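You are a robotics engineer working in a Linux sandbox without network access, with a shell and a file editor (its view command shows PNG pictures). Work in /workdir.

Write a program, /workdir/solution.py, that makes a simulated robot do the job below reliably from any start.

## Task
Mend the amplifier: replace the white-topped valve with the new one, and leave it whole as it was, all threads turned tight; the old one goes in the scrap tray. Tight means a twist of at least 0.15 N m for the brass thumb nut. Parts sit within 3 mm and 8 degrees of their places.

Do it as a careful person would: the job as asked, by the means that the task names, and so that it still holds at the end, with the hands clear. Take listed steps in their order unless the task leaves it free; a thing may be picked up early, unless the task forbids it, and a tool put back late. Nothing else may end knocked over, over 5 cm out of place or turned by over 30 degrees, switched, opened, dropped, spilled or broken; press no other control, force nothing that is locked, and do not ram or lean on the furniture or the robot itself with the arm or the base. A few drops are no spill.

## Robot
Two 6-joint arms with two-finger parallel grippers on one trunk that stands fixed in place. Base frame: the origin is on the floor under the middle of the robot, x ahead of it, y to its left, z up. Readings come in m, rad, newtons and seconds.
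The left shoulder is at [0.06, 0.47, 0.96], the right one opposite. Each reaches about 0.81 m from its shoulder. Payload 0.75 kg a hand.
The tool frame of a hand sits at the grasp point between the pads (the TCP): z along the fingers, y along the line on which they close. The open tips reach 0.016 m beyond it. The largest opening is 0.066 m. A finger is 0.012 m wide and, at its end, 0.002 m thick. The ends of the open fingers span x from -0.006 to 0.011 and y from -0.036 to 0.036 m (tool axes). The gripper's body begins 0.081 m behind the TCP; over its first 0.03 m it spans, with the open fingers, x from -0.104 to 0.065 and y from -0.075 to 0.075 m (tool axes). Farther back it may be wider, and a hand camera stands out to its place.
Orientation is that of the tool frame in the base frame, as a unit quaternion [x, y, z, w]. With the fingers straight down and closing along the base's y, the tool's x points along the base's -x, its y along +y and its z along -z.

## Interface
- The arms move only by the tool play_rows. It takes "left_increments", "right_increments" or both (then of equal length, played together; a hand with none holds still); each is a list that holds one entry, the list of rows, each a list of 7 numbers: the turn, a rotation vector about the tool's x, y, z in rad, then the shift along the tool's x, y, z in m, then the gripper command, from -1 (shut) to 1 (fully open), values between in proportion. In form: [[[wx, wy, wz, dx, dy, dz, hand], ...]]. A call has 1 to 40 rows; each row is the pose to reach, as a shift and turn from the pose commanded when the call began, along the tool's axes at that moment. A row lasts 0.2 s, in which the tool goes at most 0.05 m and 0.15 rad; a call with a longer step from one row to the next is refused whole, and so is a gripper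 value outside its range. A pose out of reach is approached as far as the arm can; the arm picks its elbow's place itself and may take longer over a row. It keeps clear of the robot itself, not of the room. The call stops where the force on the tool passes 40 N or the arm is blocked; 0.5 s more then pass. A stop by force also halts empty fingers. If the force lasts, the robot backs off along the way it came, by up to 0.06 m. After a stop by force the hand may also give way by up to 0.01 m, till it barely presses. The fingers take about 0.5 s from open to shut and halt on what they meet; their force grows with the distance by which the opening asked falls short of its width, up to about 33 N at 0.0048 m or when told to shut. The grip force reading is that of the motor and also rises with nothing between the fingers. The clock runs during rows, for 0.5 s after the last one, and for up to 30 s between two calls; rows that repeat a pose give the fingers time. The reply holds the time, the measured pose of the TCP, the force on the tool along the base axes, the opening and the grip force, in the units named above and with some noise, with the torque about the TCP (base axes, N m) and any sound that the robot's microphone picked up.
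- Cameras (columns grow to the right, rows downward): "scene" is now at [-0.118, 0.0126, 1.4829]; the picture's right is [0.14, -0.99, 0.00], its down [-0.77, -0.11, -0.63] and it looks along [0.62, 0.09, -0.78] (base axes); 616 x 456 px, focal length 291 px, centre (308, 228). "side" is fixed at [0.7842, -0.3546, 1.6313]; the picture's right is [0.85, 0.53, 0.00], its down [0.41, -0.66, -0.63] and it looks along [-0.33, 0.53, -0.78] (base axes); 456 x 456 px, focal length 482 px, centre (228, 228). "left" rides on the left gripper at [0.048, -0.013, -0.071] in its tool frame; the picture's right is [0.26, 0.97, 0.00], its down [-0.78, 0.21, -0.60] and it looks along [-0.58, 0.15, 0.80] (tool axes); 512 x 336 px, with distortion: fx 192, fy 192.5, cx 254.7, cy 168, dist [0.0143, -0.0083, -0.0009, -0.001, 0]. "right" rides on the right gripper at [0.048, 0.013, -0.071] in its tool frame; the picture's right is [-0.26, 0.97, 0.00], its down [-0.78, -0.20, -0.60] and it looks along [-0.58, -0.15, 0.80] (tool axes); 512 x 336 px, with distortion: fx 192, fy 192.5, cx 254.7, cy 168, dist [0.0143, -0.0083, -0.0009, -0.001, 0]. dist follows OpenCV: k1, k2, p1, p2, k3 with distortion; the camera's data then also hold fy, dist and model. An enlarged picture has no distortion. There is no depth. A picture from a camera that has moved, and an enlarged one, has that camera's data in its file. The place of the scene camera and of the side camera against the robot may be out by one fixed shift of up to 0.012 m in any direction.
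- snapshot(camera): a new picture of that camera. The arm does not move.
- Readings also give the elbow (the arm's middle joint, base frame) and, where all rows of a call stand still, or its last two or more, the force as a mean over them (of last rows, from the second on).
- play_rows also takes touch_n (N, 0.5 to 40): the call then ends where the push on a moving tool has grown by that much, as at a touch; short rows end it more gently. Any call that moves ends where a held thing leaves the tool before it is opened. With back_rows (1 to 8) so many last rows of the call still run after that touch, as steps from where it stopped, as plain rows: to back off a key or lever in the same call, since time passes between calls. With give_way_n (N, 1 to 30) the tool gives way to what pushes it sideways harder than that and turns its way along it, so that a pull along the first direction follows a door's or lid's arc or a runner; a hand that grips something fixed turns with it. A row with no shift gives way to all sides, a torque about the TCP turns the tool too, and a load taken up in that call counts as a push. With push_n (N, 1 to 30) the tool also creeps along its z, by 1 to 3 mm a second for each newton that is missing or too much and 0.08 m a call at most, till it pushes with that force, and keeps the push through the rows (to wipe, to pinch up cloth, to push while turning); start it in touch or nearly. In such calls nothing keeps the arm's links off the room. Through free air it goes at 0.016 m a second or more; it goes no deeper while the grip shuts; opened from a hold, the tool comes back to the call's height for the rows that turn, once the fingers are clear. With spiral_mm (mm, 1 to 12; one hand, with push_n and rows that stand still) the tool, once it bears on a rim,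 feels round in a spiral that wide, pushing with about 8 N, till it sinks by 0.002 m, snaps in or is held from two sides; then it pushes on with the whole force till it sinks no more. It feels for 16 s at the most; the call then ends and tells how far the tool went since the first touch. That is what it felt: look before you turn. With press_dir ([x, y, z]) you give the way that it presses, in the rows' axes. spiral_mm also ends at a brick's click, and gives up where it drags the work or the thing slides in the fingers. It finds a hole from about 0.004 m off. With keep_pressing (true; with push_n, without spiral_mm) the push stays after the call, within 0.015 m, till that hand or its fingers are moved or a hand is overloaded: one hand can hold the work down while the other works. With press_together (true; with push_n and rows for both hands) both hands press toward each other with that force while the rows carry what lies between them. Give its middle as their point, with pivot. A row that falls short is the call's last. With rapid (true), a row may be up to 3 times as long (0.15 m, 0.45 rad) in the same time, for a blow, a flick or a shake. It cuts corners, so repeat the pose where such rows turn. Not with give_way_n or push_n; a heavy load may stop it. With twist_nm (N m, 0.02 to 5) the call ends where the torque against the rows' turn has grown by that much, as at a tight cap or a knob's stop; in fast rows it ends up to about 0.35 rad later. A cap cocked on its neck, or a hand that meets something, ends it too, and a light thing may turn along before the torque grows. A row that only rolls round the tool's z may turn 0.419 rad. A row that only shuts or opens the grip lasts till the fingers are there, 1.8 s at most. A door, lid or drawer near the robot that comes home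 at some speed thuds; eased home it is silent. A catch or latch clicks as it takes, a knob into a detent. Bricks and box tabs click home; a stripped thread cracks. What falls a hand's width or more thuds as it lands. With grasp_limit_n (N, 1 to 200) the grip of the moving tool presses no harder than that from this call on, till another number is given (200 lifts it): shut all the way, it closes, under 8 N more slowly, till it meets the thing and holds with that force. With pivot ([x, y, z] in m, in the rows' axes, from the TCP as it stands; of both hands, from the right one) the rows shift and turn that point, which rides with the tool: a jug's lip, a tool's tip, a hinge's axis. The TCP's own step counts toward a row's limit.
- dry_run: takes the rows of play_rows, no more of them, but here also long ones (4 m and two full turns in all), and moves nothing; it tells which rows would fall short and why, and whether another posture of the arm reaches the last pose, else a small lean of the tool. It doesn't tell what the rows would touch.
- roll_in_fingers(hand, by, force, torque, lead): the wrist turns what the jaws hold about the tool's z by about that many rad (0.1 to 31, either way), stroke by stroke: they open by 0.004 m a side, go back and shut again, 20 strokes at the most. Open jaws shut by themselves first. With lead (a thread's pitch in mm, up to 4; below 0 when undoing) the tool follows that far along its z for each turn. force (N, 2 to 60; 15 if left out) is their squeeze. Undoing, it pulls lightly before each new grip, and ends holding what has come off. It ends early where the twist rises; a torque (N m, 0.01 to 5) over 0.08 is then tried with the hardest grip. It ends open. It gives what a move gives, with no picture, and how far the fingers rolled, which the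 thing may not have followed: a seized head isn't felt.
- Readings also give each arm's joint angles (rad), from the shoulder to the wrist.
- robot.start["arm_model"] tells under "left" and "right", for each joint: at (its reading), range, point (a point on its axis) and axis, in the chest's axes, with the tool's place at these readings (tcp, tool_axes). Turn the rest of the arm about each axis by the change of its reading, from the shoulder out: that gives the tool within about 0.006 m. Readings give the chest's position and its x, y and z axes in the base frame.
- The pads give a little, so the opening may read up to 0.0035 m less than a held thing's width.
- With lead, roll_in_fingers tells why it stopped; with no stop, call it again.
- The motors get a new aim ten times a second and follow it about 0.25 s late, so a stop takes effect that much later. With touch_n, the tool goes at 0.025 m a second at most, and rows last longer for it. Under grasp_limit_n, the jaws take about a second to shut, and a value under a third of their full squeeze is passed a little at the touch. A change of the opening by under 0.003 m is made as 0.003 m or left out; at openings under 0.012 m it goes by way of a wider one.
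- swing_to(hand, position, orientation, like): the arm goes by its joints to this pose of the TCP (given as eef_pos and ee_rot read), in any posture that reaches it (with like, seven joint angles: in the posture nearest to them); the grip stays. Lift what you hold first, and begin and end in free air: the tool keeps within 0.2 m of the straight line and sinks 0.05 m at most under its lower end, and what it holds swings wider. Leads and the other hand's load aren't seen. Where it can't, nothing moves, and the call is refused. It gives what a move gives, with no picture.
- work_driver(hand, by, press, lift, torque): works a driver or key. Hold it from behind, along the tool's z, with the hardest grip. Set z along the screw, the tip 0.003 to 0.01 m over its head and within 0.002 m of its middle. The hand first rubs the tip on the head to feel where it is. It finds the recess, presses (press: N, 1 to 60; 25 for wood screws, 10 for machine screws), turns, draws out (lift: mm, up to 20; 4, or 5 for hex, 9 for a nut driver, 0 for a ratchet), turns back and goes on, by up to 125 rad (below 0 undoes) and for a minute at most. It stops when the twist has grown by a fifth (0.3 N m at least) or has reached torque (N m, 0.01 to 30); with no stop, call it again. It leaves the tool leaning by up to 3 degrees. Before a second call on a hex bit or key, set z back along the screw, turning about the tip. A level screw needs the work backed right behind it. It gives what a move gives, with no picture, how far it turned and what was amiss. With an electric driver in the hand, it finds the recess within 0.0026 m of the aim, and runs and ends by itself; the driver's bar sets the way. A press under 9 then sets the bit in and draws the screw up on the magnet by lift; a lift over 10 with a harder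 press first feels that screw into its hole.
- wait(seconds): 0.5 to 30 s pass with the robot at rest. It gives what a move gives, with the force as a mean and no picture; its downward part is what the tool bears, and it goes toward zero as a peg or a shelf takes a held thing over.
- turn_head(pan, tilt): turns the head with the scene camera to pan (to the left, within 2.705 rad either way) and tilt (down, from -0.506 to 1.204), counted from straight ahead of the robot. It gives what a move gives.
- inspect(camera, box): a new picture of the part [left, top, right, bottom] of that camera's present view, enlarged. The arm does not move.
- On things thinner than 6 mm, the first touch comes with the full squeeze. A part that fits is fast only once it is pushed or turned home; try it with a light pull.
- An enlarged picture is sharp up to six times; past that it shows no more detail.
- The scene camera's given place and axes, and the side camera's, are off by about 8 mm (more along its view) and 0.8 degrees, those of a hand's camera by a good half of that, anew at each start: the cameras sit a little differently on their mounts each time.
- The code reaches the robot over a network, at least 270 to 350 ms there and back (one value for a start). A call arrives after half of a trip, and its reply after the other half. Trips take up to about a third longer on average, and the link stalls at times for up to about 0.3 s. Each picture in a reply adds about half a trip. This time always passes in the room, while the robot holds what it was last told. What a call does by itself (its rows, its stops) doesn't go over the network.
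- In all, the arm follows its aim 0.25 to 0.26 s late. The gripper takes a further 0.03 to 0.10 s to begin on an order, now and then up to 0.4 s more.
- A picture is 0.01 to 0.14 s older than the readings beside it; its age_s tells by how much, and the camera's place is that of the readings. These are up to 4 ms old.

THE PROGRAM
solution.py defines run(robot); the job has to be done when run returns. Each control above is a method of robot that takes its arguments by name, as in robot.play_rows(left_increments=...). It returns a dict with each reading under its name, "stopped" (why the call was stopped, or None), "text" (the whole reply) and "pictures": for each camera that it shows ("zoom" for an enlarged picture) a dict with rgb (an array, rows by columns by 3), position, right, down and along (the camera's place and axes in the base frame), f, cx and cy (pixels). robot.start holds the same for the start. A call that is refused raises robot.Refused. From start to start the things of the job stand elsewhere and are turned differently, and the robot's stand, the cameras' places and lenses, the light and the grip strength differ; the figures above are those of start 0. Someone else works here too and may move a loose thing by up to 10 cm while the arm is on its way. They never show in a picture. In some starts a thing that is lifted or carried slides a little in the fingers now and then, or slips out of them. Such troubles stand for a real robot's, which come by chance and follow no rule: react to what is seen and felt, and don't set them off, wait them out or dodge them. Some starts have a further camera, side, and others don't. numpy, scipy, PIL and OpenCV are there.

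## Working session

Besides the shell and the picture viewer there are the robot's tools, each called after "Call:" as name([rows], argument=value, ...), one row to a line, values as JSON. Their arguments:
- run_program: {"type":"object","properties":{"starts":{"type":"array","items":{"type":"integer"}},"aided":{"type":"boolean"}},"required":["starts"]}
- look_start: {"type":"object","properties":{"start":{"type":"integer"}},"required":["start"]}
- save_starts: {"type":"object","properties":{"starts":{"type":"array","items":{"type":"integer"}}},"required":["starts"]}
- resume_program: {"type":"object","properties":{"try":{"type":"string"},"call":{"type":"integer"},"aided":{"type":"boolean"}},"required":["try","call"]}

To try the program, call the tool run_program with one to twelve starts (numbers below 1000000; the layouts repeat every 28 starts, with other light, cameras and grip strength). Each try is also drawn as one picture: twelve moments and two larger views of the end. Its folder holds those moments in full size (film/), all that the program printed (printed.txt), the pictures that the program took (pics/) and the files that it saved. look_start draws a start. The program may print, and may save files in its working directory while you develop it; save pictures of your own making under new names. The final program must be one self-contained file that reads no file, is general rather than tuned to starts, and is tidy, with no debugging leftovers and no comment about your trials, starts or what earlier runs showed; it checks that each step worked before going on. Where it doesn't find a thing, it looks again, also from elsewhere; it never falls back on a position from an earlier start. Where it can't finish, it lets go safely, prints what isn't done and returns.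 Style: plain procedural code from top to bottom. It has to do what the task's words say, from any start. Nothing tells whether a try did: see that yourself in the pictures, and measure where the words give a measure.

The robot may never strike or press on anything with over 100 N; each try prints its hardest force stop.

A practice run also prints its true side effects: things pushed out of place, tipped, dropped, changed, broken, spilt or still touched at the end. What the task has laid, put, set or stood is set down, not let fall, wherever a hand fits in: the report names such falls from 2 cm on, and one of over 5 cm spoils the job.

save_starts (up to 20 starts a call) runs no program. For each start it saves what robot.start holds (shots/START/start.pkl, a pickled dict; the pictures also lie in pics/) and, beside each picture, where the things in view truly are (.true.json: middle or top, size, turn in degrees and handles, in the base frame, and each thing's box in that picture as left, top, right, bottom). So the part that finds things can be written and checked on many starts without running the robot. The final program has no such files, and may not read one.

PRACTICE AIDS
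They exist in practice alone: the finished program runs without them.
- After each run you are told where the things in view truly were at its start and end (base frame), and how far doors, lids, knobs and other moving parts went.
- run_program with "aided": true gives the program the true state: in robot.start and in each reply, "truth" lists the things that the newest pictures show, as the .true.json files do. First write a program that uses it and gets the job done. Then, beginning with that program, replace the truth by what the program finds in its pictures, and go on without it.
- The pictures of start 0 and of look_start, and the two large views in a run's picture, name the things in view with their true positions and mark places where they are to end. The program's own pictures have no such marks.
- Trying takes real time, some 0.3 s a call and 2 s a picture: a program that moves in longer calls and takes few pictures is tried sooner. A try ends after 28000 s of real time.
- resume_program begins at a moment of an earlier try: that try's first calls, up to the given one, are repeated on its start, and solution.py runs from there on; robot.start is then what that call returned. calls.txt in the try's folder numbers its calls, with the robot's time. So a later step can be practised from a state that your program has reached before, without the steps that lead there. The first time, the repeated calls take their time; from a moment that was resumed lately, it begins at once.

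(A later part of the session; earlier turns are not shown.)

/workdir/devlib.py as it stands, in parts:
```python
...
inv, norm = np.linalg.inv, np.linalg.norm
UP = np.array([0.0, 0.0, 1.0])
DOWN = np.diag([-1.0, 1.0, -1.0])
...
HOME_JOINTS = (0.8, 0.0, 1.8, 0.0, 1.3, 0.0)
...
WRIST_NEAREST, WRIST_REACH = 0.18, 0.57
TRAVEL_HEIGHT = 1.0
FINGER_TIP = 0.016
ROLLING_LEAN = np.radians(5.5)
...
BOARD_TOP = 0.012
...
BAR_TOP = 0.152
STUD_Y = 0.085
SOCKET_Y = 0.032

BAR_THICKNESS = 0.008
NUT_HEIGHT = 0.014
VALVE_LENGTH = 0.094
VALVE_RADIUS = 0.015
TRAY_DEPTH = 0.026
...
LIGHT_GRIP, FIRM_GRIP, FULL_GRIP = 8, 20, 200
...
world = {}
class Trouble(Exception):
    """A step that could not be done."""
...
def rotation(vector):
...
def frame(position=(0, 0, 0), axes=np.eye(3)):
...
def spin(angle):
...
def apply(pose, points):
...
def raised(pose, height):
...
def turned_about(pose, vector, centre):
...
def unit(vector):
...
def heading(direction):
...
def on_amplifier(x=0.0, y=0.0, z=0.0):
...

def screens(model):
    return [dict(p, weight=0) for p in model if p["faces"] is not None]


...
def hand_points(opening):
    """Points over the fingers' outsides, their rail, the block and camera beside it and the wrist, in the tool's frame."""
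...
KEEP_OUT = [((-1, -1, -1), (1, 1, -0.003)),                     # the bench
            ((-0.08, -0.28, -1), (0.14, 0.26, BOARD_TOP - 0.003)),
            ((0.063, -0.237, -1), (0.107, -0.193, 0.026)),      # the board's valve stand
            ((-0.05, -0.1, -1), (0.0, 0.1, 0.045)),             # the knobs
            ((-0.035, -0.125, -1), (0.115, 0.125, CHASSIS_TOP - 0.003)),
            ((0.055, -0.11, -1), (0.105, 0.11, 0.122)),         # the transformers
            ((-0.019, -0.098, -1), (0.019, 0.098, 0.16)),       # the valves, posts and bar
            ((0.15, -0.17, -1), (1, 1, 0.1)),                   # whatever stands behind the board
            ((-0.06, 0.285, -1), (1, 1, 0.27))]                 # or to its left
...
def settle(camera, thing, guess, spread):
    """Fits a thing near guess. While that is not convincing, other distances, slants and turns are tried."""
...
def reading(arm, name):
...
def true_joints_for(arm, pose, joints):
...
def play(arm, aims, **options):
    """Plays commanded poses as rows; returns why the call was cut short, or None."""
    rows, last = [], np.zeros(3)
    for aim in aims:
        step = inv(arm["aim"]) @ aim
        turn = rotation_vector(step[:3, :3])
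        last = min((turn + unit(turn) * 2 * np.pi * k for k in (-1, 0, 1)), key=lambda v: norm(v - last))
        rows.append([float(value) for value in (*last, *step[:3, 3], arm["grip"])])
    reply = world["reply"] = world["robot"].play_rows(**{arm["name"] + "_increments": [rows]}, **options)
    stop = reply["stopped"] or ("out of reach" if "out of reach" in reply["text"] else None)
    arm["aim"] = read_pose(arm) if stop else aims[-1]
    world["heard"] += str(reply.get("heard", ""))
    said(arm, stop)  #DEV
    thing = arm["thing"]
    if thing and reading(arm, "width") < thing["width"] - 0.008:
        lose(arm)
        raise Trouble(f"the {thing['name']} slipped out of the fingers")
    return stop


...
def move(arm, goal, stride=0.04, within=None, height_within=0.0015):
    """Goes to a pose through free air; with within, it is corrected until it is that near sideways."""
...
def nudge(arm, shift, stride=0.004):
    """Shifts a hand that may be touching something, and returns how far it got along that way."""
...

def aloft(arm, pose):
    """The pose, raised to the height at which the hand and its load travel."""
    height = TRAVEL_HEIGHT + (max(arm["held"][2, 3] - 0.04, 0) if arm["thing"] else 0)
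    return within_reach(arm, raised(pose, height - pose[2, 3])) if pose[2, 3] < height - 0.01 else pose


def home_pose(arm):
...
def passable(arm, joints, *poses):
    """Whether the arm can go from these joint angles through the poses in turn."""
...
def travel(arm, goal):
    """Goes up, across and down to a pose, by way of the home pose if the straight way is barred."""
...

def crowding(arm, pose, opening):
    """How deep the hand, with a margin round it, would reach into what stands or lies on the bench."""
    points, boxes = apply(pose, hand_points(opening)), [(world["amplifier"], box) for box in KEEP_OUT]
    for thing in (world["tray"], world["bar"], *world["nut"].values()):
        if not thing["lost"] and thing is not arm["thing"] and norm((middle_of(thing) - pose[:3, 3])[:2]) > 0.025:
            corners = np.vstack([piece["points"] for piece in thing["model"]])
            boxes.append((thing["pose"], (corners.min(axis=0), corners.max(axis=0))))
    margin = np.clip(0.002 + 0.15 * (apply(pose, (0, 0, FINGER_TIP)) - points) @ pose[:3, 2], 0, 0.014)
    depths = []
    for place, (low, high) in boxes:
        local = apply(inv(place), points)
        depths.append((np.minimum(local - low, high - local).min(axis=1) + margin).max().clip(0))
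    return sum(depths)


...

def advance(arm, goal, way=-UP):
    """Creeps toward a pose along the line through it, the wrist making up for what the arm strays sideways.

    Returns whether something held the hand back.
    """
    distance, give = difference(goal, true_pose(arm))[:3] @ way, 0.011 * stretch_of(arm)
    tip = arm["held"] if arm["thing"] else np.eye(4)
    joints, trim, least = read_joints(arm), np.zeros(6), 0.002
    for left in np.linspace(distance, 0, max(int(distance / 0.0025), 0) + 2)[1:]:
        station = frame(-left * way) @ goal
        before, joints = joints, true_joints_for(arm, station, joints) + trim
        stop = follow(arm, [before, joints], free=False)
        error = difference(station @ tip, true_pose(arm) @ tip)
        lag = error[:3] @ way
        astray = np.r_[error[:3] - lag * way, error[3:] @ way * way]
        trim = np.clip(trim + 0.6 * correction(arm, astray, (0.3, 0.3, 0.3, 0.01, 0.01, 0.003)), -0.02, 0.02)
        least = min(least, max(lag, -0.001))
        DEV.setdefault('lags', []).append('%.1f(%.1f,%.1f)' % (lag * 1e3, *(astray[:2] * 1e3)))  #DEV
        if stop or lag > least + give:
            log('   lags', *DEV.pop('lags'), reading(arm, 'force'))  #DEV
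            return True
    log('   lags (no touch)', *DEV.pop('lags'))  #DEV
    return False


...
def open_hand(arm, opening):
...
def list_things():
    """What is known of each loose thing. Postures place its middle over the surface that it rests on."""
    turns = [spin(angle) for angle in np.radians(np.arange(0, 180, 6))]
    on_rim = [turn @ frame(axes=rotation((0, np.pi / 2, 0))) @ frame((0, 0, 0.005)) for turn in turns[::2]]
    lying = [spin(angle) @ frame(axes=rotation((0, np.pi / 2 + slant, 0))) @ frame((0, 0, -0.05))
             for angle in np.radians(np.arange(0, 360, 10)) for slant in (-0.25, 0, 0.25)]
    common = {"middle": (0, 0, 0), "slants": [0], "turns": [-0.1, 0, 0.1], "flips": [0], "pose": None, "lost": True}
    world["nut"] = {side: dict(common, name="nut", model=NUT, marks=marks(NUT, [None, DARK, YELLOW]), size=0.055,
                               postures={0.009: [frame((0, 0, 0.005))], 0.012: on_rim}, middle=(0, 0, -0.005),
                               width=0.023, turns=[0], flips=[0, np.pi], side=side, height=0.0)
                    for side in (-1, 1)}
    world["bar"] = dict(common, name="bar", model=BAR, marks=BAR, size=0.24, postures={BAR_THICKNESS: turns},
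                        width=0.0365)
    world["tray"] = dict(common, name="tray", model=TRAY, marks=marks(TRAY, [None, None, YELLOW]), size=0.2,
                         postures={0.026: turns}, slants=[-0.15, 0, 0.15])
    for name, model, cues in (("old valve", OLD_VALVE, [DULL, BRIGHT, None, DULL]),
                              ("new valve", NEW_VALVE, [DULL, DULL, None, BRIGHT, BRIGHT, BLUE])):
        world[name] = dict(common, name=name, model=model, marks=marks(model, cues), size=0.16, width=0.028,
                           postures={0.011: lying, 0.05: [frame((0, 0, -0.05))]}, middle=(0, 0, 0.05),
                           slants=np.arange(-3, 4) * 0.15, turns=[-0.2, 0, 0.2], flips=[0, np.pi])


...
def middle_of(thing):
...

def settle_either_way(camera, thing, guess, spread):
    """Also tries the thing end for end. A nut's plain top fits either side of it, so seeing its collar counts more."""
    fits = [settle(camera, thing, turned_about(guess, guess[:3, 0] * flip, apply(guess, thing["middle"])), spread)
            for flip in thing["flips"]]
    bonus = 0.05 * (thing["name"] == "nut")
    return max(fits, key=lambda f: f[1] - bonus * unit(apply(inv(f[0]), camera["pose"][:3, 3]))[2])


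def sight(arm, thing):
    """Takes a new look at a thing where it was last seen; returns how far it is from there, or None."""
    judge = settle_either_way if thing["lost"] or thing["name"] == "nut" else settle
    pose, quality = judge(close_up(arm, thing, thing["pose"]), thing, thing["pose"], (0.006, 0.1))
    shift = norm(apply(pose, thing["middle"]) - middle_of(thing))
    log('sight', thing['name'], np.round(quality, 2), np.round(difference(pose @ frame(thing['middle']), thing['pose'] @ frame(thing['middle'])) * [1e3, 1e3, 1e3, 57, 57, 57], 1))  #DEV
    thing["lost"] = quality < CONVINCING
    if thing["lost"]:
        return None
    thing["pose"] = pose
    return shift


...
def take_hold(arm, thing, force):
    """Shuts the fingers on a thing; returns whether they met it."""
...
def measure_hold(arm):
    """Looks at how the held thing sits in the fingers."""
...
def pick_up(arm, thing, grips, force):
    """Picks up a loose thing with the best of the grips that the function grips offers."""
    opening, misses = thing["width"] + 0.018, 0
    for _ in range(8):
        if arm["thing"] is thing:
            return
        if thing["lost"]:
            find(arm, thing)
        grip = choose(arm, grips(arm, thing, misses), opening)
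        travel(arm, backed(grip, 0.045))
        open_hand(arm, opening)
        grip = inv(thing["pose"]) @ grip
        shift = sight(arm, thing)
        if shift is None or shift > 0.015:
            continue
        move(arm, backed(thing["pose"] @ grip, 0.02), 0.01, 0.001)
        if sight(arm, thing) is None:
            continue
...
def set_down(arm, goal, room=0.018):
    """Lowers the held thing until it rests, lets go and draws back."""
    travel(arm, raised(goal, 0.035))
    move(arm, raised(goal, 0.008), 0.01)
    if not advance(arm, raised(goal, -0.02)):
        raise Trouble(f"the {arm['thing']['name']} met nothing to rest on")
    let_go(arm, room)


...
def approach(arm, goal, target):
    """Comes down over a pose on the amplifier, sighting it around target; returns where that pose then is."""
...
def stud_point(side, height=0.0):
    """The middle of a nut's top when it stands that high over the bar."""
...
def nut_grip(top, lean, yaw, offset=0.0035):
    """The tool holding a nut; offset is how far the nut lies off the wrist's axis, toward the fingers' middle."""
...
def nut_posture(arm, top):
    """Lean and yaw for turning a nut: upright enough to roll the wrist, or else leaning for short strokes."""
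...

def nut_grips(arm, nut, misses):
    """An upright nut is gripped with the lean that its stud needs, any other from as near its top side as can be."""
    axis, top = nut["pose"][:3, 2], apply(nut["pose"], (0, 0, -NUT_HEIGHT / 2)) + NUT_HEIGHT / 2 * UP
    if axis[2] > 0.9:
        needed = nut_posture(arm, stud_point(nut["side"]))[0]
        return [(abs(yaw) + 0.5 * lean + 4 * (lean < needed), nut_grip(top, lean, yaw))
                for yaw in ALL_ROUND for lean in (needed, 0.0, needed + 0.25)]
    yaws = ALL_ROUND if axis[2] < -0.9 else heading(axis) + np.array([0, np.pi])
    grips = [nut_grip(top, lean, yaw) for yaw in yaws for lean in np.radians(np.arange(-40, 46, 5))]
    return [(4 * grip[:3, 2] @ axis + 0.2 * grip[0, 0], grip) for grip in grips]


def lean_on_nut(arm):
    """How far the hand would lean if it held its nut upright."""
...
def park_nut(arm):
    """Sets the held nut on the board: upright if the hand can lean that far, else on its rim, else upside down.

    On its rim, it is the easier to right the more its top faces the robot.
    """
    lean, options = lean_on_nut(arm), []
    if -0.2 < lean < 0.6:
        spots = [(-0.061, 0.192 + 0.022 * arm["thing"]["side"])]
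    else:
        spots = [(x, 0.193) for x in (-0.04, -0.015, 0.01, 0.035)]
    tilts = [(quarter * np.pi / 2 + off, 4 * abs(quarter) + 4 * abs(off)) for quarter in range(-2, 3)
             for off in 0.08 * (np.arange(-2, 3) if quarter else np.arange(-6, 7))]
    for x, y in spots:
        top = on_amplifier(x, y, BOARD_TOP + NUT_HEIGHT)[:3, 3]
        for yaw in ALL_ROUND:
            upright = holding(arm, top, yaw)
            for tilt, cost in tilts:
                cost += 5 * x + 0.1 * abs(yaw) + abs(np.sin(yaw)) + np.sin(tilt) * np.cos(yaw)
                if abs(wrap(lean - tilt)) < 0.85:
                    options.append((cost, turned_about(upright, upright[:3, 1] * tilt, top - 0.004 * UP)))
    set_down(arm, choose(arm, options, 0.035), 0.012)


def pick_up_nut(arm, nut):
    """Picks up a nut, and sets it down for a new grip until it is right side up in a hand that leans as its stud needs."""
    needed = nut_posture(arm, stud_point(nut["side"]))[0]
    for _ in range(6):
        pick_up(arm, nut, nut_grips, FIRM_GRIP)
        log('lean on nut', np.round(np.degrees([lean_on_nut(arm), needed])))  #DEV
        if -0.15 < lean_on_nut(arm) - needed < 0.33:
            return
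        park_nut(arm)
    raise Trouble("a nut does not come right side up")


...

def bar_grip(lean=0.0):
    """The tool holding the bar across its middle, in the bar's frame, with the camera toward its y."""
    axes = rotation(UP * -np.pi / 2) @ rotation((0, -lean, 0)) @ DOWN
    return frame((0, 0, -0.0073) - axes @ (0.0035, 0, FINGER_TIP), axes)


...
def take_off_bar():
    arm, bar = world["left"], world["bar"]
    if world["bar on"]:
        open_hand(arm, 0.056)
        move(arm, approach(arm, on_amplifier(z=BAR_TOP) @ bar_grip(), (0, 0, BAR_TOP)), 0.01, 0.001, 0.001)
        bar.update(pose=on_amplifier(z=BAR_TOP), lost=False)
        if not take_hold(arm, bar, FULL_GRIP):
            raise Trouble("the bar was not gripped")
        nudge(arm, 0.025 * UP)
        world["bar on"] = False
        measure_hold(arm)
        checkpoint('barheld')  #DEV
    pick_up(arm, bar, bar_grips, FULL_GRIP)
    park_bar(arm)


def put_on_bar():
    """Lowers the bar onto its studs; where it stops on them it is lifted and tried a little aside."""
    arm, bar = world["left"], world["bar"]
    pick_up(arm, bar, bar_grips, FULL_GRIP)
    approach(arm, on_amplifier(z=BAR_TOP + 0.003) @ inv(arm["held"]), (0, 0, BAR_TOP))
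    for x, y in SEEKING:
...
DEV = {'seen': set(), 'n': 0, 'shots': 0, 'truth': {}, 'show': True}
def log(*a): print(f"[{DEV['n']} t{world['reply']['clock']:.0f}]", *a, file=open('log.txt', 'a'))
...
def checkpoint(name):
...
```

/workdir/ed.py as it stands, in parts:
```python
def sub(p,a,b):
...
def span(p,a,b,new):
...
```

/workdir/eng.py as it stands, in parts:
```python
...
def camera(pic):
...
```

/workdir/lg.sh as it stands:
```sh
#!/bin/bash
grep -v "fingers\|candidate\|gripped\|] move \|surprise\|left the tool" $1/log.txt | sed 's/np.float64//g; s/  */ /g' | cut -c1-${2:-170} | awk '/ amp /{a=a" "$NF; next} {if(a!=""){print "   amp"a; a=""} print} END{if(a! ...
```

Call:
resume_program(try="041_start46", call=248)

```text
start 46: the program ran to its end; ended at 603 s after 27 calls; force stops 0; side effects: va bar is still touched; va bar does not stay where it was left; picture: runs/042_start46/film.png
truly, at the start (base frame, m): retainer bar middle [0.38, 0.04, 0.928], turned -90.0 degrees; valve middle [0.38, 0.072, 0.882], turned -90.0 degrees; valve middle [0.545, -0.206, 0.801], turned -61.0 degrees; brass thumb nut middle [0.38, 0.125, 0.939], turned -90.0 degrees; brass thumb nut middle [0.38, -0.045, 0.939], turned -90.0 degrees; white-topped valve middle [0.38, 0.008, 0.882], turned -90.0 degrees; scrap top [0.361, -0.185, 0.796], turned -54.0 degrees; scrap tray middle [0.361, -0.185, 0.807], turned -54.0 degrees; amplifier chassis middle [0.414, 0.04, 0.865], turned -90.0 degrees; service work board middle [0.41, 0.03, 0.793], turned -90.0 degrees; lithium cell middle [0.6, -0.33, 0.819], turned -10.0 degrees; job sheet middle [0.4, -0.465, 0.781], its own corners [[0.316, -0.432, 0.78], [0.341, -0.534, 0.781], [0.484, -0.498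, 0.78], [0.459, -0.396, 0.78]], 100% lying open; yellow guitar plug middle [0.609, -0.225, 0.787], turned 62.0 degrees
truly, at the end (base frame, m): retainer bar middle [0.442, 0.232, 0.828], turned 0.0 degrees; valve middle [0.38, 0.072, 0.882], turned -90.0 degrees; valve middle [0.546, -0.206, 0.801], turned -61.0 degrees; brass thumb nut middle [0.393, 0.217, 0.799], turned 67.0 degrees; brass thumb nut middle [0.319, 0.211, 0.799], turned -67.0 degrees; white-topped valve middle [0.38, 0.008, 0.882], turned -90.0 degrees; scrap top [0.361, -0.185, 0.796], turned -54.0 degrees; amplifier chassis middle [0.414, 0.04, 0.865], turned -90.0 degrees; truss rod wrench middle [0.601, 0.379, 0.8], turned -8.0 degrees; service work board middle [0.41, 0.03, 0.793], turned -90.0 degrees; dusting cloth middle [0.649, 0.392, 0.842], its own corners [[0.607, 0.388, 0.81], [0.653, 0.342, 0.838], [0.71, 0.41, 0.845], [0.652, 0.372, 0.843]], 66% lying open; polishing rag middle [0.681, 0.37, 0.843], its own corners [[0.609, 0.369, 0.843], [0.686, 0.338, 0.817], [0.741, 0.377, 0.822], [0.681, 0.375, 0.845]], 80% lying open; fret eraser box middle [0.675, 0.388, 0.817], turned -90.0 degrees; cavity cover middle [0.703, 0.09, 0.932], turned -90.0 degrees; amplifier leaflet middle [0.39, 0.542, 0.913], turned -86.0 degrees; scrap tray middle [0.361, -0.185, 0.807], turned -54.0 degrees
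```

```bash
cd /workdir; ./lg.sh runs/042_start46 190 | grep -v "^   amp" | sed 's/([-0-9.]*,[-0-9.]*)//g'; cat runs/042_start46/printed.txt; ls runs | tr '\n' ' '; grep -h "hold bar\|slipp\|left the tool" runs/03[0-6]_start2/log.txt | sed 's/  */ /g' | cut -c1-160 | head -50
```

```text
[261 t567] took bar 0.0339
[263 t570] hold bar 0.85 [-0.6 -0.5 -0.4 -0.9 -0.1 -0.1] at [ 2.1 -0.2 -7.7] [ 0.003 -0.019 -1. ]
[267 t581] hold bar 0.97 [-0.1 -0.1 3.7 -1.4 0.3 -0.1] at [ 2. -0.3 -4. ] [-0.002 -0.044 -0.999]
[271 t591] hold bar 0.83 [ 0.1 -0. 0. 0.1 0.1 0. ] at [ 2. -0.3 -4. ] [-0.003 -0.042 -0.999]
[275 t602] hold bar 0.97 [-0.1 0. -0.1 -0. -0.3 -0. ] at [ 2. -0.3 -4.1] [ 0.001 -0.043 -0.999]
003_start5 004_start0 004_start1 004_start22 005_start0 006_start0 007_start0 008_start0 008_start29 009_start0 010_start0 011_start0 011_start1 011_start2 011_start3 012_start0 013_start0 014_start0 015_start0 016_start0 017_start0 017_start1 017_start12 017_start14 017_start3 017_start5 017_start7 017_start9 018_start3 018_start9 019_start14 019_start3 019_start9 020_start14 020_start3 020_start9 021_start0 021_start3 021_start6 021_start8 022_start0 022_start3 022_start8 023_start0 023_start11 023_start2 023_start3 024_start0 025_start0 026_start0 026_start11 026_start6 027_start0 027_start11 027_start15 027_start16 027_start18 027_start2 027_start21 027_start22 027_start26 027_start4 027_start6 027_start7 028_start0 028_start2 028_start22 028_start6 029_start0 030_start0 031_start0 032_start0 033_start0 033_start2 033_start22 033_start6 034_start2 034_start22 035_start2 036_start2 037_start15 037_start22 037_start6 037_start7 038_start6 039_start7 040_start7 041_start32 041_start39 041_start44 041_start46 041_start50 041_start54 042_start46 [53 t112] SAID left stopped in row 7 (left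 hand): the held thing left the tool; the commanded pose is now the measured one :: stopped in row 7 (left hand): the 
[198 t434] SAID left stopped in row 7 (left hand): the held thing left the tool; the commanded pose is now the measured one :: stopped in row 7 (left hand): the
[206 t454] SAID left stopped in row 7 (left hand): the held thing left the tool; the commanded pose is now the measured one :: stopped in row 7 (left hand): the
[214 t473] SAID left stopped in row 4 (left hand): the held thing left the tool; the commanded pose is now the measured one :: stopped in row 4 (left hand): the
[221 t490] SAID left stopped in row 7 (left hand): the held thing left the tool; the commanded pose is now the measured one :: stopped in row 7 (left hand): the
[254 t547] hold bar 0.94 [0.9 0.2 0.3 0. 0.2 0. ] at [ 4.5 -0.1 7.4] [ 0.001 -0.005 -1. ]
[443 t867] hold bar 0.99 [ 0. -1.8 -0. 0.2 -0. 0. ] at [ 2. -0.2 8.9] [-0.196 0. -0.981]
[449 t876] hold bar 0.92 [ 0.7 0. 3.9 0.1 0.3 -0.2] at [ 2.7 -0.1 12.8] [-0.201 0.003 -0.98 ]
[462 t893] hold bar 0.96 [-0.1 -0. 0. -0. -0.1 0. ] at [ 2.6 -0.1 12.8] [-0.199 0.002 -0.98 ]
[468 t899] hold bar 0.92 [ 0.6 0. 2.3 0.1 0.2 -0.1] at [ 3.2 -0.1 15.1] [-0.203 0.004 -0.979]
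[478 t912] hold bar 0.95 [-0. 0. -0. 0.2 0. -0. ] at [ 3.1 -0.1 15.1] [-0.204 0.008 -0.979]
[484 t919] hold bar 0.93 [ 0. -0. 0.1 -0.4 0. 0.1] at [ 3.2 -0.1 15.2] [-0.204 0.001 -0.979]
[491 t928] hold bar 0.93 [-0. 0. 0. 0.3 0.8 -0.1] at [ 3.2 -0.1 15.2] [-0.218 0.006 -0.976]
[497 t935] hold bar 0.92 [ 0. -0. 0. -0.3 0. 0.1] at [ 3.2 -0.1 15.2] [-0.219 0.001 -0.976]
[507 t948] hold bar 0.94 [-0. 0. 0.1 0.2 1. -0.1] at [ 3.2 -0.1 15.3] [-0.236 0.005 -0.972]
[513 t954] hold bar 0.92 [ 0. 0. 0. -0.1 0. 0. ] at [ 3.2 -0.1 15.3] [-0.236 0.003 -0.972]
[522 t966] hold bar 0.95 [-0.1 -0. 0.1 0. 0.4 0. ] at [ 3.2 -0.1 15.4] [-0.243 0.003 -0.97 ]
[528 t972] hold bar 0.91 [ 0.1 0. 0. 0.1 0.2 -0.1] at [ 3.2 -0.1 15.4] [-0.245 0.005 -0.969]
[543 t992] hold bar 0.93 [-0.1 -0. -0. -0. -0.1 0. ] at [ 3.2 -0.1 15.4] [-0.244 0.005 -0.97 ]
[549 t998] hold bar 0.92 [ 0. 0. 0. -0.1 0.1 -0. ] at [ 3.2 -0.1 15.4] [-0.245 0.004 -0.969]
[557 t1009] hold bar 0.95 [-0. -0. -0. 0. 0. 0.] at [ 3.2 -0.1 15.4] [-0.246 0.005 -0.969]
[563 t1015] hold bar 0.91 [ 0. 0. -0. 0.1 0. -0. ] at [ 3.2 -0.1 15.4] [-0.247 0.006 -0.969]
[570 t1024] hold bar 0.93 [-0. -0. 0. -0.1 0. 0. ] at [ 3.2 -0.1 15.4] [-0.247 0.004 -0.969]
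[576 t1031] hold bar 0.91 [ 0. 0. -0. -0. 0. -0.] at [ 3.2 -0.1 15.4] [-0.247 0.004 -0.969]
[586 t1044] hold bar 0.95 [-0. -0. 0. 0.1 0.2 0. ] at [ 3.2 -0.1 15.4] [-0.25 0.005 -0.968]
[592 t1051] hold bar 0.91 [ 0. 0. -0. -0.1 0. 0. ] at [ 3.2 -0.1 15.4] [-0.25 0.003 -0.968]
[597 t1058] hold bar 0.93 [-0. -0. 0. 0.1 0. -0. ] at [ 3.2 -0.1 15.4] [-0.25 0.005 -0.968]
[603 t1064] hold bar 0.91 [ 0. 0. -0. -0.1 0. 0. ] at [ 3.2 -0.1 15.4] [-0.251 0.003 -0.968]
[618 t1084] hold bar 0.98 [-0. -0. 0. 0.2 0. -0. ] at [ 3.2 -0.1 15.4] [-0.251 0.007 -0.968]
[651 t1136] SAID left stopped in row 7 (left hand): the held thing left the tool; the commanded pose is now the measured one :: stops so far: 1, the hardest at 
[778 t1427] SAID left stopped in row 4 (left hand): the held thing left the tool; the commanded pose is now the measured one :: stops so far: 2, the hardest at 
[848 t1539] SAID left stopped in row 7 (left hand): the held thing left the tool; the commanded pose is now the measured one :: stops so far: 3, the hardest at 
[446 t871] hold bar 0.99 [-0.6 0.3 -0.3 -0. -0.2 0.2] at [ 2.8 -0.2 10.4] [-0.207 0.002 -0.978]
[452 t879] hold bar 0.94 [0.8 0. 3.8 0.3 0.2 0.1] at [ 3.5 -0.1 14.2] [-0.21 0.007 -0.978]
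[467 t898] hold bar 0.97 [-0.1 -0. 0. -0.1 0.4 0. ] at [ 3.5 -0.1 14.2] [-0.216 0.005 -0.976]
[480 t916] hold bar 0.94 [ 0.8 -0.6 0.2 -0.6 0.2 0.1] at [ 4.8 -0.2 8.3] [-0.004 -0.013 -1. ]
[445 t869] hold bar 0.99 [-0.3 0.7 0.2 -0. -0.3 0.1] at [ 3. -0.2 8.8] [-0.189 0.002 -0.982]
[451 t878] hold bar 0.91 [ 0.1 0. 0.2 -0.2 0.1 0.1] at [ 3. -0.1 9. ] [-0.19 -0.001 -0.982]
[461 t891] hold bar 0.94 [-0.1 0. -0.1 0.2 0.8 -0.1] at [ 2.9 -0.1 8.9] [-0.205 0.003 -0.979]
[468 t899] hold bar 0.9 [ 1. 0. 4.3 -0. 0. -0. ] at [ 3.9 -0.1 13.2] [-0.205 0.003 -0.979]
[483 t919] hold bar 0.97 [-0.1 -0. -0.1 0.1 0.6 -0. ] at [ 3.8 -0.1 13.2] [-0.215 0.004 -0.977]
[495 t936] hold bar 0.94 [ 0.8 -1.1 0.1 -0.5 0.1 -0. ] at [ 4.1 -0.2 8.8] [ 0.001 -0.017 -1. ]
[501 t941] hold bar 0.92 [ 0. 0. 0.1 0. -0. -0. ] at [ 4.1 -0.2 8.8] [ 0.002 -0.017 -1. ]
[512 t956] hold bar 0.97 [-0.1 0. -0.1 0.3 0.5 -0. ] at [ 4.1 -0.2 8.7] [-0.007 -0.011 -1. ]
[519 t964] hold bar 0.88 [ 0.1 -0. 0.1 -0.4 -0.1 0. ] at [ 4.1 -0.2 8.8] [-0.005 -0.018 -1. ]
[535 t985] hold bar 0.98 [-0.1 0. -0.1 0.4 0.2 -0. ] at [ 4. -0.2 8.7] [-0.009 -0.01 -1. ]
[546 t1001] hold bar 0.93 [ 0.8 -0.1 -2.7 -0.3 0.2 0.1] at [ 4.4 -0.2 6.9] [ 0.004 -0.008 -1. ]
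[548 t1005] SAID left stopped in row 2 (left hand): the held thing left the tool; the commanded pose is now the measured one :: heard: thud | stops so far: 1, t
 raise Trouble(f"the {thing['name']} slipped out of the fingers")
<run_path>.Trouble: the bar slipped out of the fingers
```

```bash
cd /workdir; for r in runs/041_start{32,44,54} runs/037_start{6,15}; do echo $r; grep -A4 "STEP put on the" $r/log.txt | grep "sight\|chose" | sed 's/([-0-9.]*,[-0-9.]*)//g; s/  */ /g' | cut -c1-110; done; cat dev.py | head -36; cat build.py
```

```text
runs/041_start32
[410 t826] chose -2.12 lean 11.0 crowding 0.0031
[415 t834] sight bar 1.0 [ 1.2 -1.9 0.6 -0.3 -0.4 0.3]
[421 t841] sight bar 1.0 [ 0. 0.1 -0.3 0.2 -0.1 0. ]
[455 t887] chose 0.42 lean 18.0 crowding 0.0
[460 t896] sight nut 0.93 [ 0.8 -1.9 -0.6 -0.1 0.1 1.4]
[463 t900] sight nut 0.92 [ 0. 0.2 0.3 0. -0. 0.2]
[673 t1311] chose 1.72 lean 14.0 crowding 0.0053
[678 t1320] sight nut 0.93 [ 1.4 0.1 1.2 -3.4 3.5 -0.2]
[681 t1324] sight nut 0.94 [ 0.3 -0.3 0.1 -0. -0. -0.6]
runs/041_start44
[406 t875] chose -2.12 lean 12.0 crowding 0.0031
[411 t883] sight bar 0.99 [-0.8 1.1 -0. 0.3 0.1 0. ]
[414 t886] sight bar 0.99 [-0.1 -0.3 0.1 -0.1 -0. -0. ]
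[427 t906] chose 0.0 lean 0.0 crowding 0.0
[478 t975] chose 0.04 lean 5.0 crowding 0.0
[483 t984] sight nut 0.95 [-0.2 0.6 -3.6 -0. -0.2 -0.9]
[485 t987] sight nut 0.95 [-0.6 0.1 0.5 0. 0. 0.7]
[691 t1396] chose 1.63 lean 14.0 crowding 0.0049
[696 t1404] sight nut 0.92 [-0. 1.2 -0.1 -3.1 3.4 -1. ]
[699 t1408] sight nut 0.92 [-0.1 -0. 0.2 0. 0.1 -0.2]
runs/041_start54
[328 t642] chose -2.26 lean 0.0 crowding 0.0037
[333 t650] sight bar 1.0 [-0.3 -0. -3.8 0.4 0. 0.3]
[336 t654] sight bar 1.0 [-0.1 -0.2 -0.1 -0.2 0. -0. ]
[368 t698] chose 0.54 lean 14.0 crowding 0.0021
[373 t707] sight nut 0.92 [ 0.9 -0.4 0.7 -0.2 4.8 1.7]
[375 t710] sight nut 0.94 [ 0.2 0.1 0.2 0.1 -0. 1.4]
[475 t895] chose 1.93 lean 0.0 crowding 0.0031
[479 t901] sight nut 0.95 [-0.2 -0. -1.6 -3.3 3.4 -0.4]
[483 t906] sight nut 0.94 [ 0.3 -0.1 0.3 -0. -0. 0.2]
runs/037_start6
[494 t1084] chose 0.93 lean 11.0 crowding 0.0037
[499 t1092] sight bar 0.99 [-0.1 -0.9 0.3 0. 0.1 0.2]
[504 t1098] sight bar 0.99 [-0.4 0.4 -0.1 0.2 -0. -0. ]
[705 t1332] chose 0.39 lean 28.0 crowding 0.0007
[710 t1340] sight nut 0.94 [-0.2 -0. 0.3 -0.2 0.7 -0.4]
[712 t1342] sight nut 0.94 [ 0.3 -0.1 0.3 0. -0. 0.1]
[955 t1795] chose 1.74 lean 14.0 crowding 0.0054
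[959 t1802] sight nut 0.94 [0.3 1.3 1.6 0. 0. 1.1]
[963 t1807] sight nut 0.93 [-0.1 -0.1 0.4 0. 0. -0.6]
runs/037_start15
[336 t668] chose 0.87 lean 12.0 crowding 0.0033
[341 t676] sight bar 1.0 [-0.6 -0.5 0.2 0.2 0.2 0.2]
[344 t679] sight bar 1.0 [ 0.2 0.1 -0.3 -0. -0. 0. ]
[381 t728] chose 0.26 lean 0.0 crowding 0.0
[386 t736] sight nut 0.95 [-0.5 -1. -0.4 0.1 0.1 -1.4]
[389 t739] sight nut 0.95 [-0.2 0.1 0.1 0.1 0. -0.6]
[492 t923] chose 1.73 lean 0.0 crowding 0.0021
[496 t929] sight nut 0.94 [-2.1 0.3 4.7 0.1 -0.2 -0.8]
[500 t933] sight nut 0.92 [0.1 0.1 0.1 0. 0. 0.6]


# ======================= dev harness
import pickle, os
np.set_printoptions(precision=4, suppress=True, linewidth=200)
DEV = {'seen': set(), 'n': 0, 'shots': 0, 'truth': {}, 'show': True}
def log(*a): print(f"[{DEV['n']} t{world['reply']['clock']:.0f}]", *a, file=open('log.txt', 'a'))
def said(arm, stop):
    t = ' | '.join(l for l in world['reply']['text'].split('\n') if l and not l.startswith(('left_', 'right_', 'chest', 'head', 'clock', 'left joints', 'right joints', 'Played', 'played')))
    if t.strip() and t not in DEV.setdefault('seen', set()) or stop: log('SAID', arm['name'], stop, '::', t[:400])
    if not stop and 'sound' not in t.lower(): DEV['seen'].add(t)
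def truth(r):
    DEV['last'] = r.get('truth', [])
    for t in r.get('truth', []): DEV['truth'][t['name']] = [u for u in r['truth'] if u['name'] == t['name']]
def tr(*names):
    return [(t['name'][:6], t.get('centre'), t.get('yaw'), t.get('tilt')) for t in DEV.get('last', []) if t['name'] in names]
def state(arm, tag=''):
    p = inv(world['amplifier']) @ true_pose(arm)
    log(tag, arm['name'][0], 'p', np.round(p[:3, 3] * 1e3, 1), 'q6 %.2f' % read_joints(arm)[5], 'lead', np.round((joints_for(arm, arm['aim'], read_joints(arm)) - read_joints(arm)) * 1e3).astype(int), 'F', reading(arm, 'force'), 'T', reading(arm, 'torque'), 'w', reading(arm, 'width'), reading(arm, 'finger_force'))
def overlay(camera, pose, model, s=1.5):
    im = cv2.resize((255 * (camera['image'][..., ::-1] / 255) ** .8).astype(np.uint8), None, fx=s, fy=s, interpolation=cv2.INTER_CUBIC)
    P, n, c, w = outline(camera, pose, model)
    if len(P):
        uv = project(camera, P); off, w = find_edges(camera, uv, n, c, 2)
        for q, o, a in zip(uv, off, w):
            cv2.circle(im, tuple(np.round(((q + .5) * s - .5) * 16).astype(int).tolist()), 14, (0, 255, 0) if abs(o) < 1 and a > .3 else (255, 0, 255), -1, cv2.LINE_AA, 4)
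    return im
def show(cameras, pose, model, quality):
    if not DEV['show']: return
    for camera in cameras:
        im = overlay(camera, pose, model); cv2.putText(im, 'q%.2f' % quality, (5, im.shape[0] - 8), 0, .6, (0, 255, 255), 2)
        DEV['shots'] += 1; cv2.imwrite(f"f{DEV['n']:04d}_{DEV['shots']:03d}.jpg", im, [1, 88])
def keep(camera, tag, **more):
    pickle.dump(dict(camera=dict(camera, image=camera['image'].astype(np.uint8)), amplifier=world.get('amplifier'), truth=DEV.get('last'), **more), open(f"k{DEV['n']:04d}_{tag}.pkl", 'wb'))
def checkpoint(name):
    pickle.dump(({k: v for k, v in world.items() if k != 'robot'}, DEV['n']), open(f'cp_{name}.pkl', 'wb')); log('CHECKPOINT', name)
import sys,glob,re
src=''.join(open(f).read() for f in sorted(glob.glob('/workdir/src/*.py')))
WRAP='''
_run = run
def run(robot):
    import traceback
    try: _run(Counted(robot))
    except Exception: log('CRASH', traceback.format_exc()[-900:]); print('crash')
'''
if sys.argv[1]=='final':
    src=''.join(l for l in src.splitlines(True) if not l.rstrip().endswith('#DEV'))
    open('/workdir/solution.py','w').write(src.rstrip()+'\n')
else:
    dev=open('/workdir/dev.py').read()
    open('/workdir/devlib.py','w').write(src+dev)
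    if sys.argv[1]!='lib': open('/workdir/solution.py','w').write(src+dev+(open(sys.argv[1]).read() if sys.argv[1]!='dev' else '')+WRAP)
# undefined-name check
import builtins,symtable
code=open('/workdir/devlib.py' if sys.argv[1]=='lib' else '/workdir/solution.py').read()
top=symtable.symtable(code,'s','exec'); known={s.get_name() for s in top.get_symbols() if s.is_assigned() or s.is_imported() or s.is_namespace()}|set(dir(builtins))
def walk(t):
    for s in t.get_symbols():
        if s.is_referenced() and s.is_global() and s.get_name() not in known: print('UNDEFINED',s.get_name(),'in',t.get_name())
    for c in t.get_children(): walk(c)
walk(top)
# arity check
import ast
tree=ast.parse(code); defs={n.name:n for n in tree.body if isinstance(n,ast.FunctionDef)}
for n in ast.walk(tree):
    if isinstance(n,ast.Call) and isinstance(n.func,ast.Name) and n.func.id in defs and not any(isinstance(a,ast.Starred) for a in n.args):
        a=defs[n.func.id].args; names=[x.arg for x in a.args]; need=names[:len(names)-len(a.defaults)]
        given=set(names[:len(n.args)])|{k.arg for k in n.keywords}
        if set(need)-given or (len(n.args)>len(names) and not a.vararg) or (not a.kwarg and {k.arg for k in n.keywords}-set(names)-{None}): print('ARITY',n.func.id,'line',n.lineno)
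```

View /workdir/runs/041_start46/film/10_621s.png

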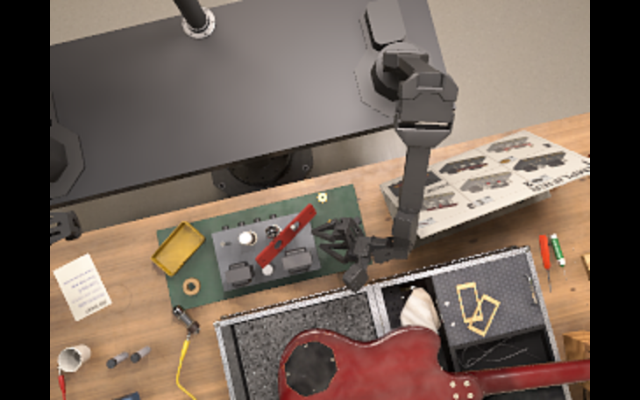

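```bash
cd /workdir; cat ed.py
cat > p1.py <<'E'
from ed import *
sub(A, "SOCKET_Y = 0.032\n", "SOCKET_Y = 0.032\nPARKING_X, PARKING_Y, NUT_SPACING = 0.04, 0.197, 0.11\n")
sub(A, "BAR_THICKNESS = 0.008\n", "BAR_THICKNESS = 0.008\nBAR_WIDTH = 0.038\nDEEP_BAR_GRIP, SHALLOW_BAR_GRIP = 0.018, 0.0073\n")
sub(A, "TRAVEL_HEIGHT = 1.0\n", "TRAVEL_HEIGHT, LOAD_HEIGHT = 1.0, 0.96\n")
sub(A, """            ((-0.019, -0.098, -1), (0.019, 0.098, 0.16)),       # the valves, posts and bar
""", """            ((-0.005, -0.09, -1), (0.005, -0.08, 0.16)),        # the posts
            ((-0.005, 0.08, -1), (0.005, 0.09, 0.16)),
""")
sub(A, '''def screens(model):''', '''def corners_of(model):
    return np.vstack([piece["points"] for piece in model])


def screens(model):''')

sub(C, '''def aloft(arm, pose):
    """The pose, raised to the height at which the hand and its load travel."""
    height = TRAVEL_HEIGHT + (max(arm["held"][2, 3] - 0.04, 0) if arm["thing"] else 0)
''', '''def hang(arm, pose):
    """How far the fingertips, or what they hold, reach below a tool pose."""
    points = [(0, 0, FINGER_TIP)]
    if arm["thing"]:
        points = np.vstack([points, apply(arm["held"], corners_of(arm["thing"]["model"]))])
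    return pose[2, 3] - apply(pose, points)[:, 2].min()


def aloft(arm, pose):
    """The pose, raised to the height at which the hand and its load travel."""
    height = max(TRAVEL_HEIGHT, LOAD_HEIGHT + hang(arm, pose))
''')
span(C, "def crowding(arm, pose, opening):", "def advance(arm", '''def obstacles(arm, point):
    """The boxes that a hand at work at a point keeps out of, each as a frame and its lowest and highest corners."""
    boxes = KEEP_OUT + [((-0.015, y - 0.015, -1), (0.015, y + 0.015, 0.15)) for y in np.multiply(list(world["valves"]), SOCKET_Y)]
    if world["bar on"]:
        boxes += [((-0.019, -0.098, -1), (0.019, 0.098, BAR_TOP + NUT_HEIGHT * bool(world["nuts"])))]
    found = [(world["amplifier"], *box) for box in boxes]
    for thing in (world["tray"], world["bar"], *world["nut"].values()):
        if not thing["lost"] and thing is not arm["thing"]:
            corners = corners_of(thing["model"])
            low, high, local = corners.min(axis=0), corners.max(axis=0), apply(inv(thing["pose"]), point)
            if norm(local - np.clip(local, low, high)) > 0.014:
                found.append((thing["pose"], low, high))
    return found


def crowding(arm, pose, opening):
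    """How deep the hand, with a margin round it, would reach into each obstacle at a pose or on its way there."""
    points = hand_points(opening)
    margin = np.clip(0.002 + 0.15 * (FINGER_TIP - points[:, 2]), 0, 0.014)
    points, depths = apply(pose, [points, points - (0, 0, 0.04)]), []
    for place, low, high in obstacles(arm, pose[:3, 3]):
        local = apply(inv(place), points)
        depths.append((np.minimum(local - low, high - local).min(axis=2) + margin).max().clip(0))
    return np.array(depths)


def choose(arm, options, opening):
    """The best of some (cost, tool pose) options that the arm reaches, counting strain and crowding against them."""
    ranked = []
    for cost, pose in options:
        wrist = apply(pose, (0, 0, -0.2)) - arm["shoulder"]
        strain = max(norm(wrist) - WRIST_REACH, WRIST_NEAREST - norm(wrist[:2]), 0)
        if strain < 0.015:
            depths = crowding(arm, pose, opening)
            if depths.max() < 0.02:
                ranked.append((cost + 30 * strain + 150 * depths @ (1 + depths / 0.005), pose))
    home = true_joints_for(arm, home_pose(arm), np.array(HOME_JOINTS))
    for cost, pose in sorted(ranked, key=lambda option: option[0])[:250]:
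        if passable(arm, home, aloft(arm, pose), pose):
            log('chose', np.round(cost, 2), 'lean', np.round(np.degrees(np.arccos(np.clip(-pose[2, 2], -1, 1)))), 'yaw', np.round(np.degrees(heading(pose[:3, 1])) - 90), 'crowding', {k: round(d * 1e3, 1) for k, d in enumerate(crowding(arm, pose, opening)) if d})  #DEV
            return pose
    raise Trouble(f"the {arm['name']} arm finds no way to get there")


''')
sub(C, '''reading(arm, "width") < thing["width"] - 0.008:''', '''reading(arm, "width") < max(thing["width"] - 0.008, thing["width"] / 2):''')

span(D, "def settle_either_way(", "def sight(arm, thing):", '''def settle_either_way(camera, thing, guess, spread):
    """Also tries the thing end for end.

    A nut's plain top fits either side of it, so seeing its collar counts more. A valve seen along its axis
    fits any round thing, so that does not count at all.
    """
    fits = []
    for flip in thing["flips"]:
        flipped = turned_about(guess, guess[:3, 0] * flip, apply(guess, thing["middle"]))
        pose, quality = settle(camera, thing, flipped, spread)
        facing = unit(apply(inv(pose), camera["pose"][:3, 3]) - thing["middle"])[2]
        if thing["name"].endswith("valve") and not -0.85 < facing < 0.975:
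            quality = 0.0
        fits.append((quality - 0.05 * facing * (thing["name"] == "nut"), pose, quality))
    return max(fits, key=lambda f: f[0])[1:]


''')
sub(D, '''    opening, misses = thing["width"] + 0.018, 0
    for _ in range(8):''', '''    misses = 0
    for _ in range(8):''')
sub(D, '''        grip = choose(arm, grips(arm, thing, misses), opening)
''', '''        options = grips(arm, thing, misses)
        opening = thing["width"] + 0.018
        grip = choose(arm, options, opening)
''')
sub(D, '''    move(arm, raised(goal, 0.008), 0.01)
    if not advance''', '''    move(arm, raised(goal, 0.008), 0.01, 0.0015, 0.003)
    if not advance''')
sub(D, '''postures={BAR_THICKNESS: turns},
                        width=0.0365)''', '''postures={BAR_THICKNESS: turns, 0.025: propped},
                        width=BAR_WIDTH - 0.0025)''')
sub(D, '''    lying = [spin''', '''    propped = [spin(angle) @ frame(axes=rotation(tilt)) for angle in np.radians(np.arange(0, 360, 9))
               for tilt in ((0.45, 0, 0), (0, 0.8, 0), (0, 1.5, 0))]
    lying = [spin''')

span(E, '''    if axis[2] > 0.9:
        needed''', "    yaws = ALL_ROUND if", '''    if axis[2] > 0.9:
        needed = nut_posture(arm, stud_point(nut["side"]))[0]
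        return [(abs(yaw) + abs(lean - needed) + 4 * (not suits_stud(lean, needed)), nut_grip(top, lean, yaw))
                for yaw in ALL_ROUND for lean in needed + np.radians(np.arange(-63, 43, 7)) if abs(lean) < 0.75]
''')
sub(E, '''def nut_grips(arm, nut, misses):''', '''def suits_stud(lean, needed):
    return -0.15 < lean - needed < 0.33


def nut_grips(arm, nut, misses):''')
sub(E, '''        if -0.15 < lean_on_nut(arm) - needed < 0.33:
''', '''        if suits_stud(lean_on_nut(arm), needed):
''')
sub(E, '''        spots = [(-0.061, 0.192 + 0.022 * arm["thing"]["side"])]
    else:
        spots = [(x, 0.193) for x in (-0.04, -0.015, 0.01, 0.035)]
''', '''        spots = [PARKING_X + NUT_SPACING / 2 * arm["thing"]["side"]]
    else:
        spots = [-0.04, -0.015, 0.01, 0.035]
''')
sub(E, '''    for x, y in spots:
        top = on_amplifier(x, y, BOARD_TOP + NUT_HEIGHT)''', '''    for x in spots:
        top = on_amplifier(x, PARKING_Y, BOARD_TOP + NUT_HEIGHT)''')
sub(E, '''    pick_up_nut(arm, nut)
    park_nut(arm)

''', '''    pick_up_nut(arm, nut)
    park_nut(arm)
    if sight(arm, nut) is None or nut["pose"][2, 2] < 0.9:
        raise Trouble("a nut does not stand where it was set down")

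''')
span(E, "def bar_grip(lean=0.0):", "def put_on_bar():", '''def bar_grip(depth=DEEP_BAR_GRIP, lean=0.0, station=0.0):
    """The tool across the bar, in the bar's frame, with the camera toward its y and the tips that deep below its top."""
    axes = rotation(UP * -np.pi / 2) @ rotation((0, -lean, 0)) @ DOWN
    return frame((0, station, -depth) - axes @ (0.0035, 0, FINGER_TIP), axes)


def rolled(pose, angle):
    """The bar's pose, turned about its long middle line."""
    return pose @ turned_about(np.eye(4), (0, angle, 0), -BAR_THICKNESS / 2 * UP)


def bar_grips(arm, bar, misses):
    """The bar is gripped by its edges, as deep as there is room, unless it stands on one of them."""
    on_edge = abs(bar["pose"][2, 0]) > 0.7
    bar["width"] = BAR_THICKNESS - 0.001 if on_edge else BAR_WIDTH - 0.0025
    quarters, depths = ((-1, 1), [(0.0, 0)]) if on_edge else ((0, 2), [(DEEP_BAR_GRIP, 0), (0.0125, 0.7), (SHALLOW_BAR_GRIP, 1.5)])
    options = []
    for quarter in quarters:
        for askew in (0, -0.25, 0.25, -0.5, 0.5):
            for flip in (0, np.pi):
                pose = rolled(bar["pose"], quarter * np.pi / 2 + askew) @ spin(flip)
                for station in (0, -0.012, 0.012, -0.06, 0.06, -0.075, 0.075):
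                    for lean in (0, 0.2, -0.2, 0.4, -0.4, 0.65, -0.65):
                        for depth, cost in depths:
                            grip = pose @ bar_grip(depth, lean, station)
                            cost += abs(lean) + flip / 2 + 5 * abs(askew) + 50 * abs(station) + 3 * grip[2, 2]
                            if grip[2, 2] < -0.65:
                                options.append((cost, grip))
    return options


def holds_bar_squarely(arm):
    held = arm["held"]
    return held[2, 2] < -0.9 and abs(held[1, 2]) < 0.15 and abs(held[0, 3]) < 0.022


def lay_bar_down(arm):
    """Lays the bar on the front of the board, as flat as the hand's hold on it allows."""
    options = []
    for flip in (0, np.pi):
        for about in np.radians(np.arange(-180, 180, 10)):
            for pitch in (0, -0.1, 0.1, -0.2, 0.2):
                rest = rolled(on_amplifier(-0.062, 0.165) @ spin(flip) @ frame(axes=rotation((pitch, 0, 0))), about)
                pose = rest @ inv(arm["held"])
                pose[2, 3] = on_amplifier(z=BOARD_TOP)[2, 3] + hang(arm, pose)
                if pose[2, 2] < -0.65 and abs(rest[2, 0]) < 0.9:
                    options.append((3 * abs(rest[2, 0]) + 8 * abs(pitch) + 0.1 * flip, pose))
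    set_down(arm, choose(arm, options, arm["thing"]["width"] + 0.018))
    world["bar"]["lost"] = True


def park_bar(arm):
    """Lays the bar across the two parked nuts, which leaves room for a deep grip."""
    near, far = (middle_of(world["nut"][side]) for side in (-1, 1))
    if not holds_bar_squarely(arm) or abs(norm(far - near) - NUT_SPACING) > 0.012:
        lay_bar_down(arm)
        return
    rest = frame((near + far) / 2) @ spin(heading(far - near) + np.pi / 2)
    rest[2, 3] = on_amplifier(z=BOARD_TOP + NUT_HEIGHT + BAR_THICKNESS)[2, 3]
    set_down(arm, min((rest @ spin(flip) @ inv(arm["held"]) for flip in (0, np.pi)), key=lambda pose: pose[0, 0]))


def pick_up_bar(arm):
    """Picks up the bar, and lays it down for a new grip until it is held squarely."""
    for _ in range(4):
        pick_up(arm, world["bar"], bar_grips, FULL_GRIP)
        if holds_bar_squarely(arm):
            return
        lay_bar_down(arm)
    raise Trouble("the bar sits badly in the hand")


def take_off_bar():
    arm, bar = world["left"], world["bar"]
    if world["bar on"]:
        open_hand(arm, 0.056)
        move(arm, approach(arm, on_amplifier(z=BAR_TOP) @ bar_grip(), (0, 0, BAR_TOP)), 0.01, 0.001, 0.001)
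        bar.update(pose=on_amplifier(z=BAR_TOP), lost=False)
        if not take_hold(arm, bar, FULL_GRIP):
            raise Trouble("the bar was not gripped")
        nudge(arm, 0.025 * UP)
        world["bar on"] = False
        measure_hold(arm)
        checkpoint('barheld')  #DEV
    pick_up(arm, bar, bar_grips, FULL_GRIP)
    park_bar(arm)


''')
sub(E, '''    arm, bar = world["left"], world["bar"]
    pick_up(arm, bar, bar_grips, FULL_GRIP)
    approach(arm, on_amplifier(z=BAR_TOP + 0.003)''', '''    arm = world["left"]
    pick_up_bar(arm)
    approach(arm, on_amplifier(z=BAR_TOP + 0.003)''')
E
python3 p1.py; python3 build.py lib; cat t29.py | head -30
```

```text
def sub(p,a,b):
    p='/workdir/src/'+p if '/' not in p else p
    s=open(p).read(); assert s.count(a)>=1,(p,a); open(p,'w').write(s.replace(a,b))
def span(p,a,b,new):
    p='/workdir/src/'+p if '/' not in p else p
    s=open(p).read(); i=s.index(a); j=s.index(b,i) if b else len(s); open(p,'w').write(s[:i]+new+s[j:])
A,B,C,D,E,F,G='a_base.py b_vision.py c_motion.py d_things.py e_nuts.py f_valves.py g_run.py'.split()
from devlib import *
import devlib,time
devlib.log=lambda *a: print('   ',*a)
def fresh():
    keepers={k:world[k] for k in ('nut','bar','tray','old valve','new valve')}
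    list_things()
    for k,o in keepers.items():
        for a,b in ([(o[s],world['nut'][s]) for s in (-1,1)] if k=='nut' else [(o,world[k])]):
            b.update({x:a[x] for x in ('pose','lost','height') if x in a})
for path in ('runs/037_start7/cp_put_on_the_right_nut.pkl','runs/037_start6/cp_put_on_the_right_nut.pkl','runs/037_start15/cp_put_on_the_bar.pkl','runs/034_start2/cp_put_on_the_bar.pkl','runs/037_start22/cp_take_off_the_right_nut.pkl'):
    restore(None,path); fresh()
    arm,nut=world['left'],world['nut'][1]
    print(path,world['amplifier'][:3,3])
    nut['pose']=on_amplifier(-0.1,0.2,0)@frame(axes=rotation((np.pi,0,0)))
    def fake(arm,goal,room):
        p=goal@arm['held']; print('  set down tool z',goal[:3,2].round(2),'nut axis',p[:3,2].round(2),'at',apply(inv(world['amplifier']),p[:3,3]).round(3))
        z=p[:3,2]; rest=UP*np.sign(z[2]) if abs(z[2])>.7 else unit(z*(1,1,0))
        nut['pose']=turned_about(p,tilt_between(z,rest),apply(p,nut['middle'])); arm['thing']=None
    devlib.set_down=fake
    for k in range(6):
        t=time.time()
        g=choose(arm,nut_grips(arm,nut,0),.041); arm['thing'],arm['held']=nut,inv(g)@nut['pose']
        print('  pick tool z',g[:3,2].round(2),'lean on nut',np.degrees(lean_on_nut(arm)).round(),round(time.time()-t,1))
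        if -0.15<lean_on_nut(arm)-nut_posture(arm,stud_point(1))[0]<.33: break
        park_nut(arm); print(round(time.time()-t,1))
```

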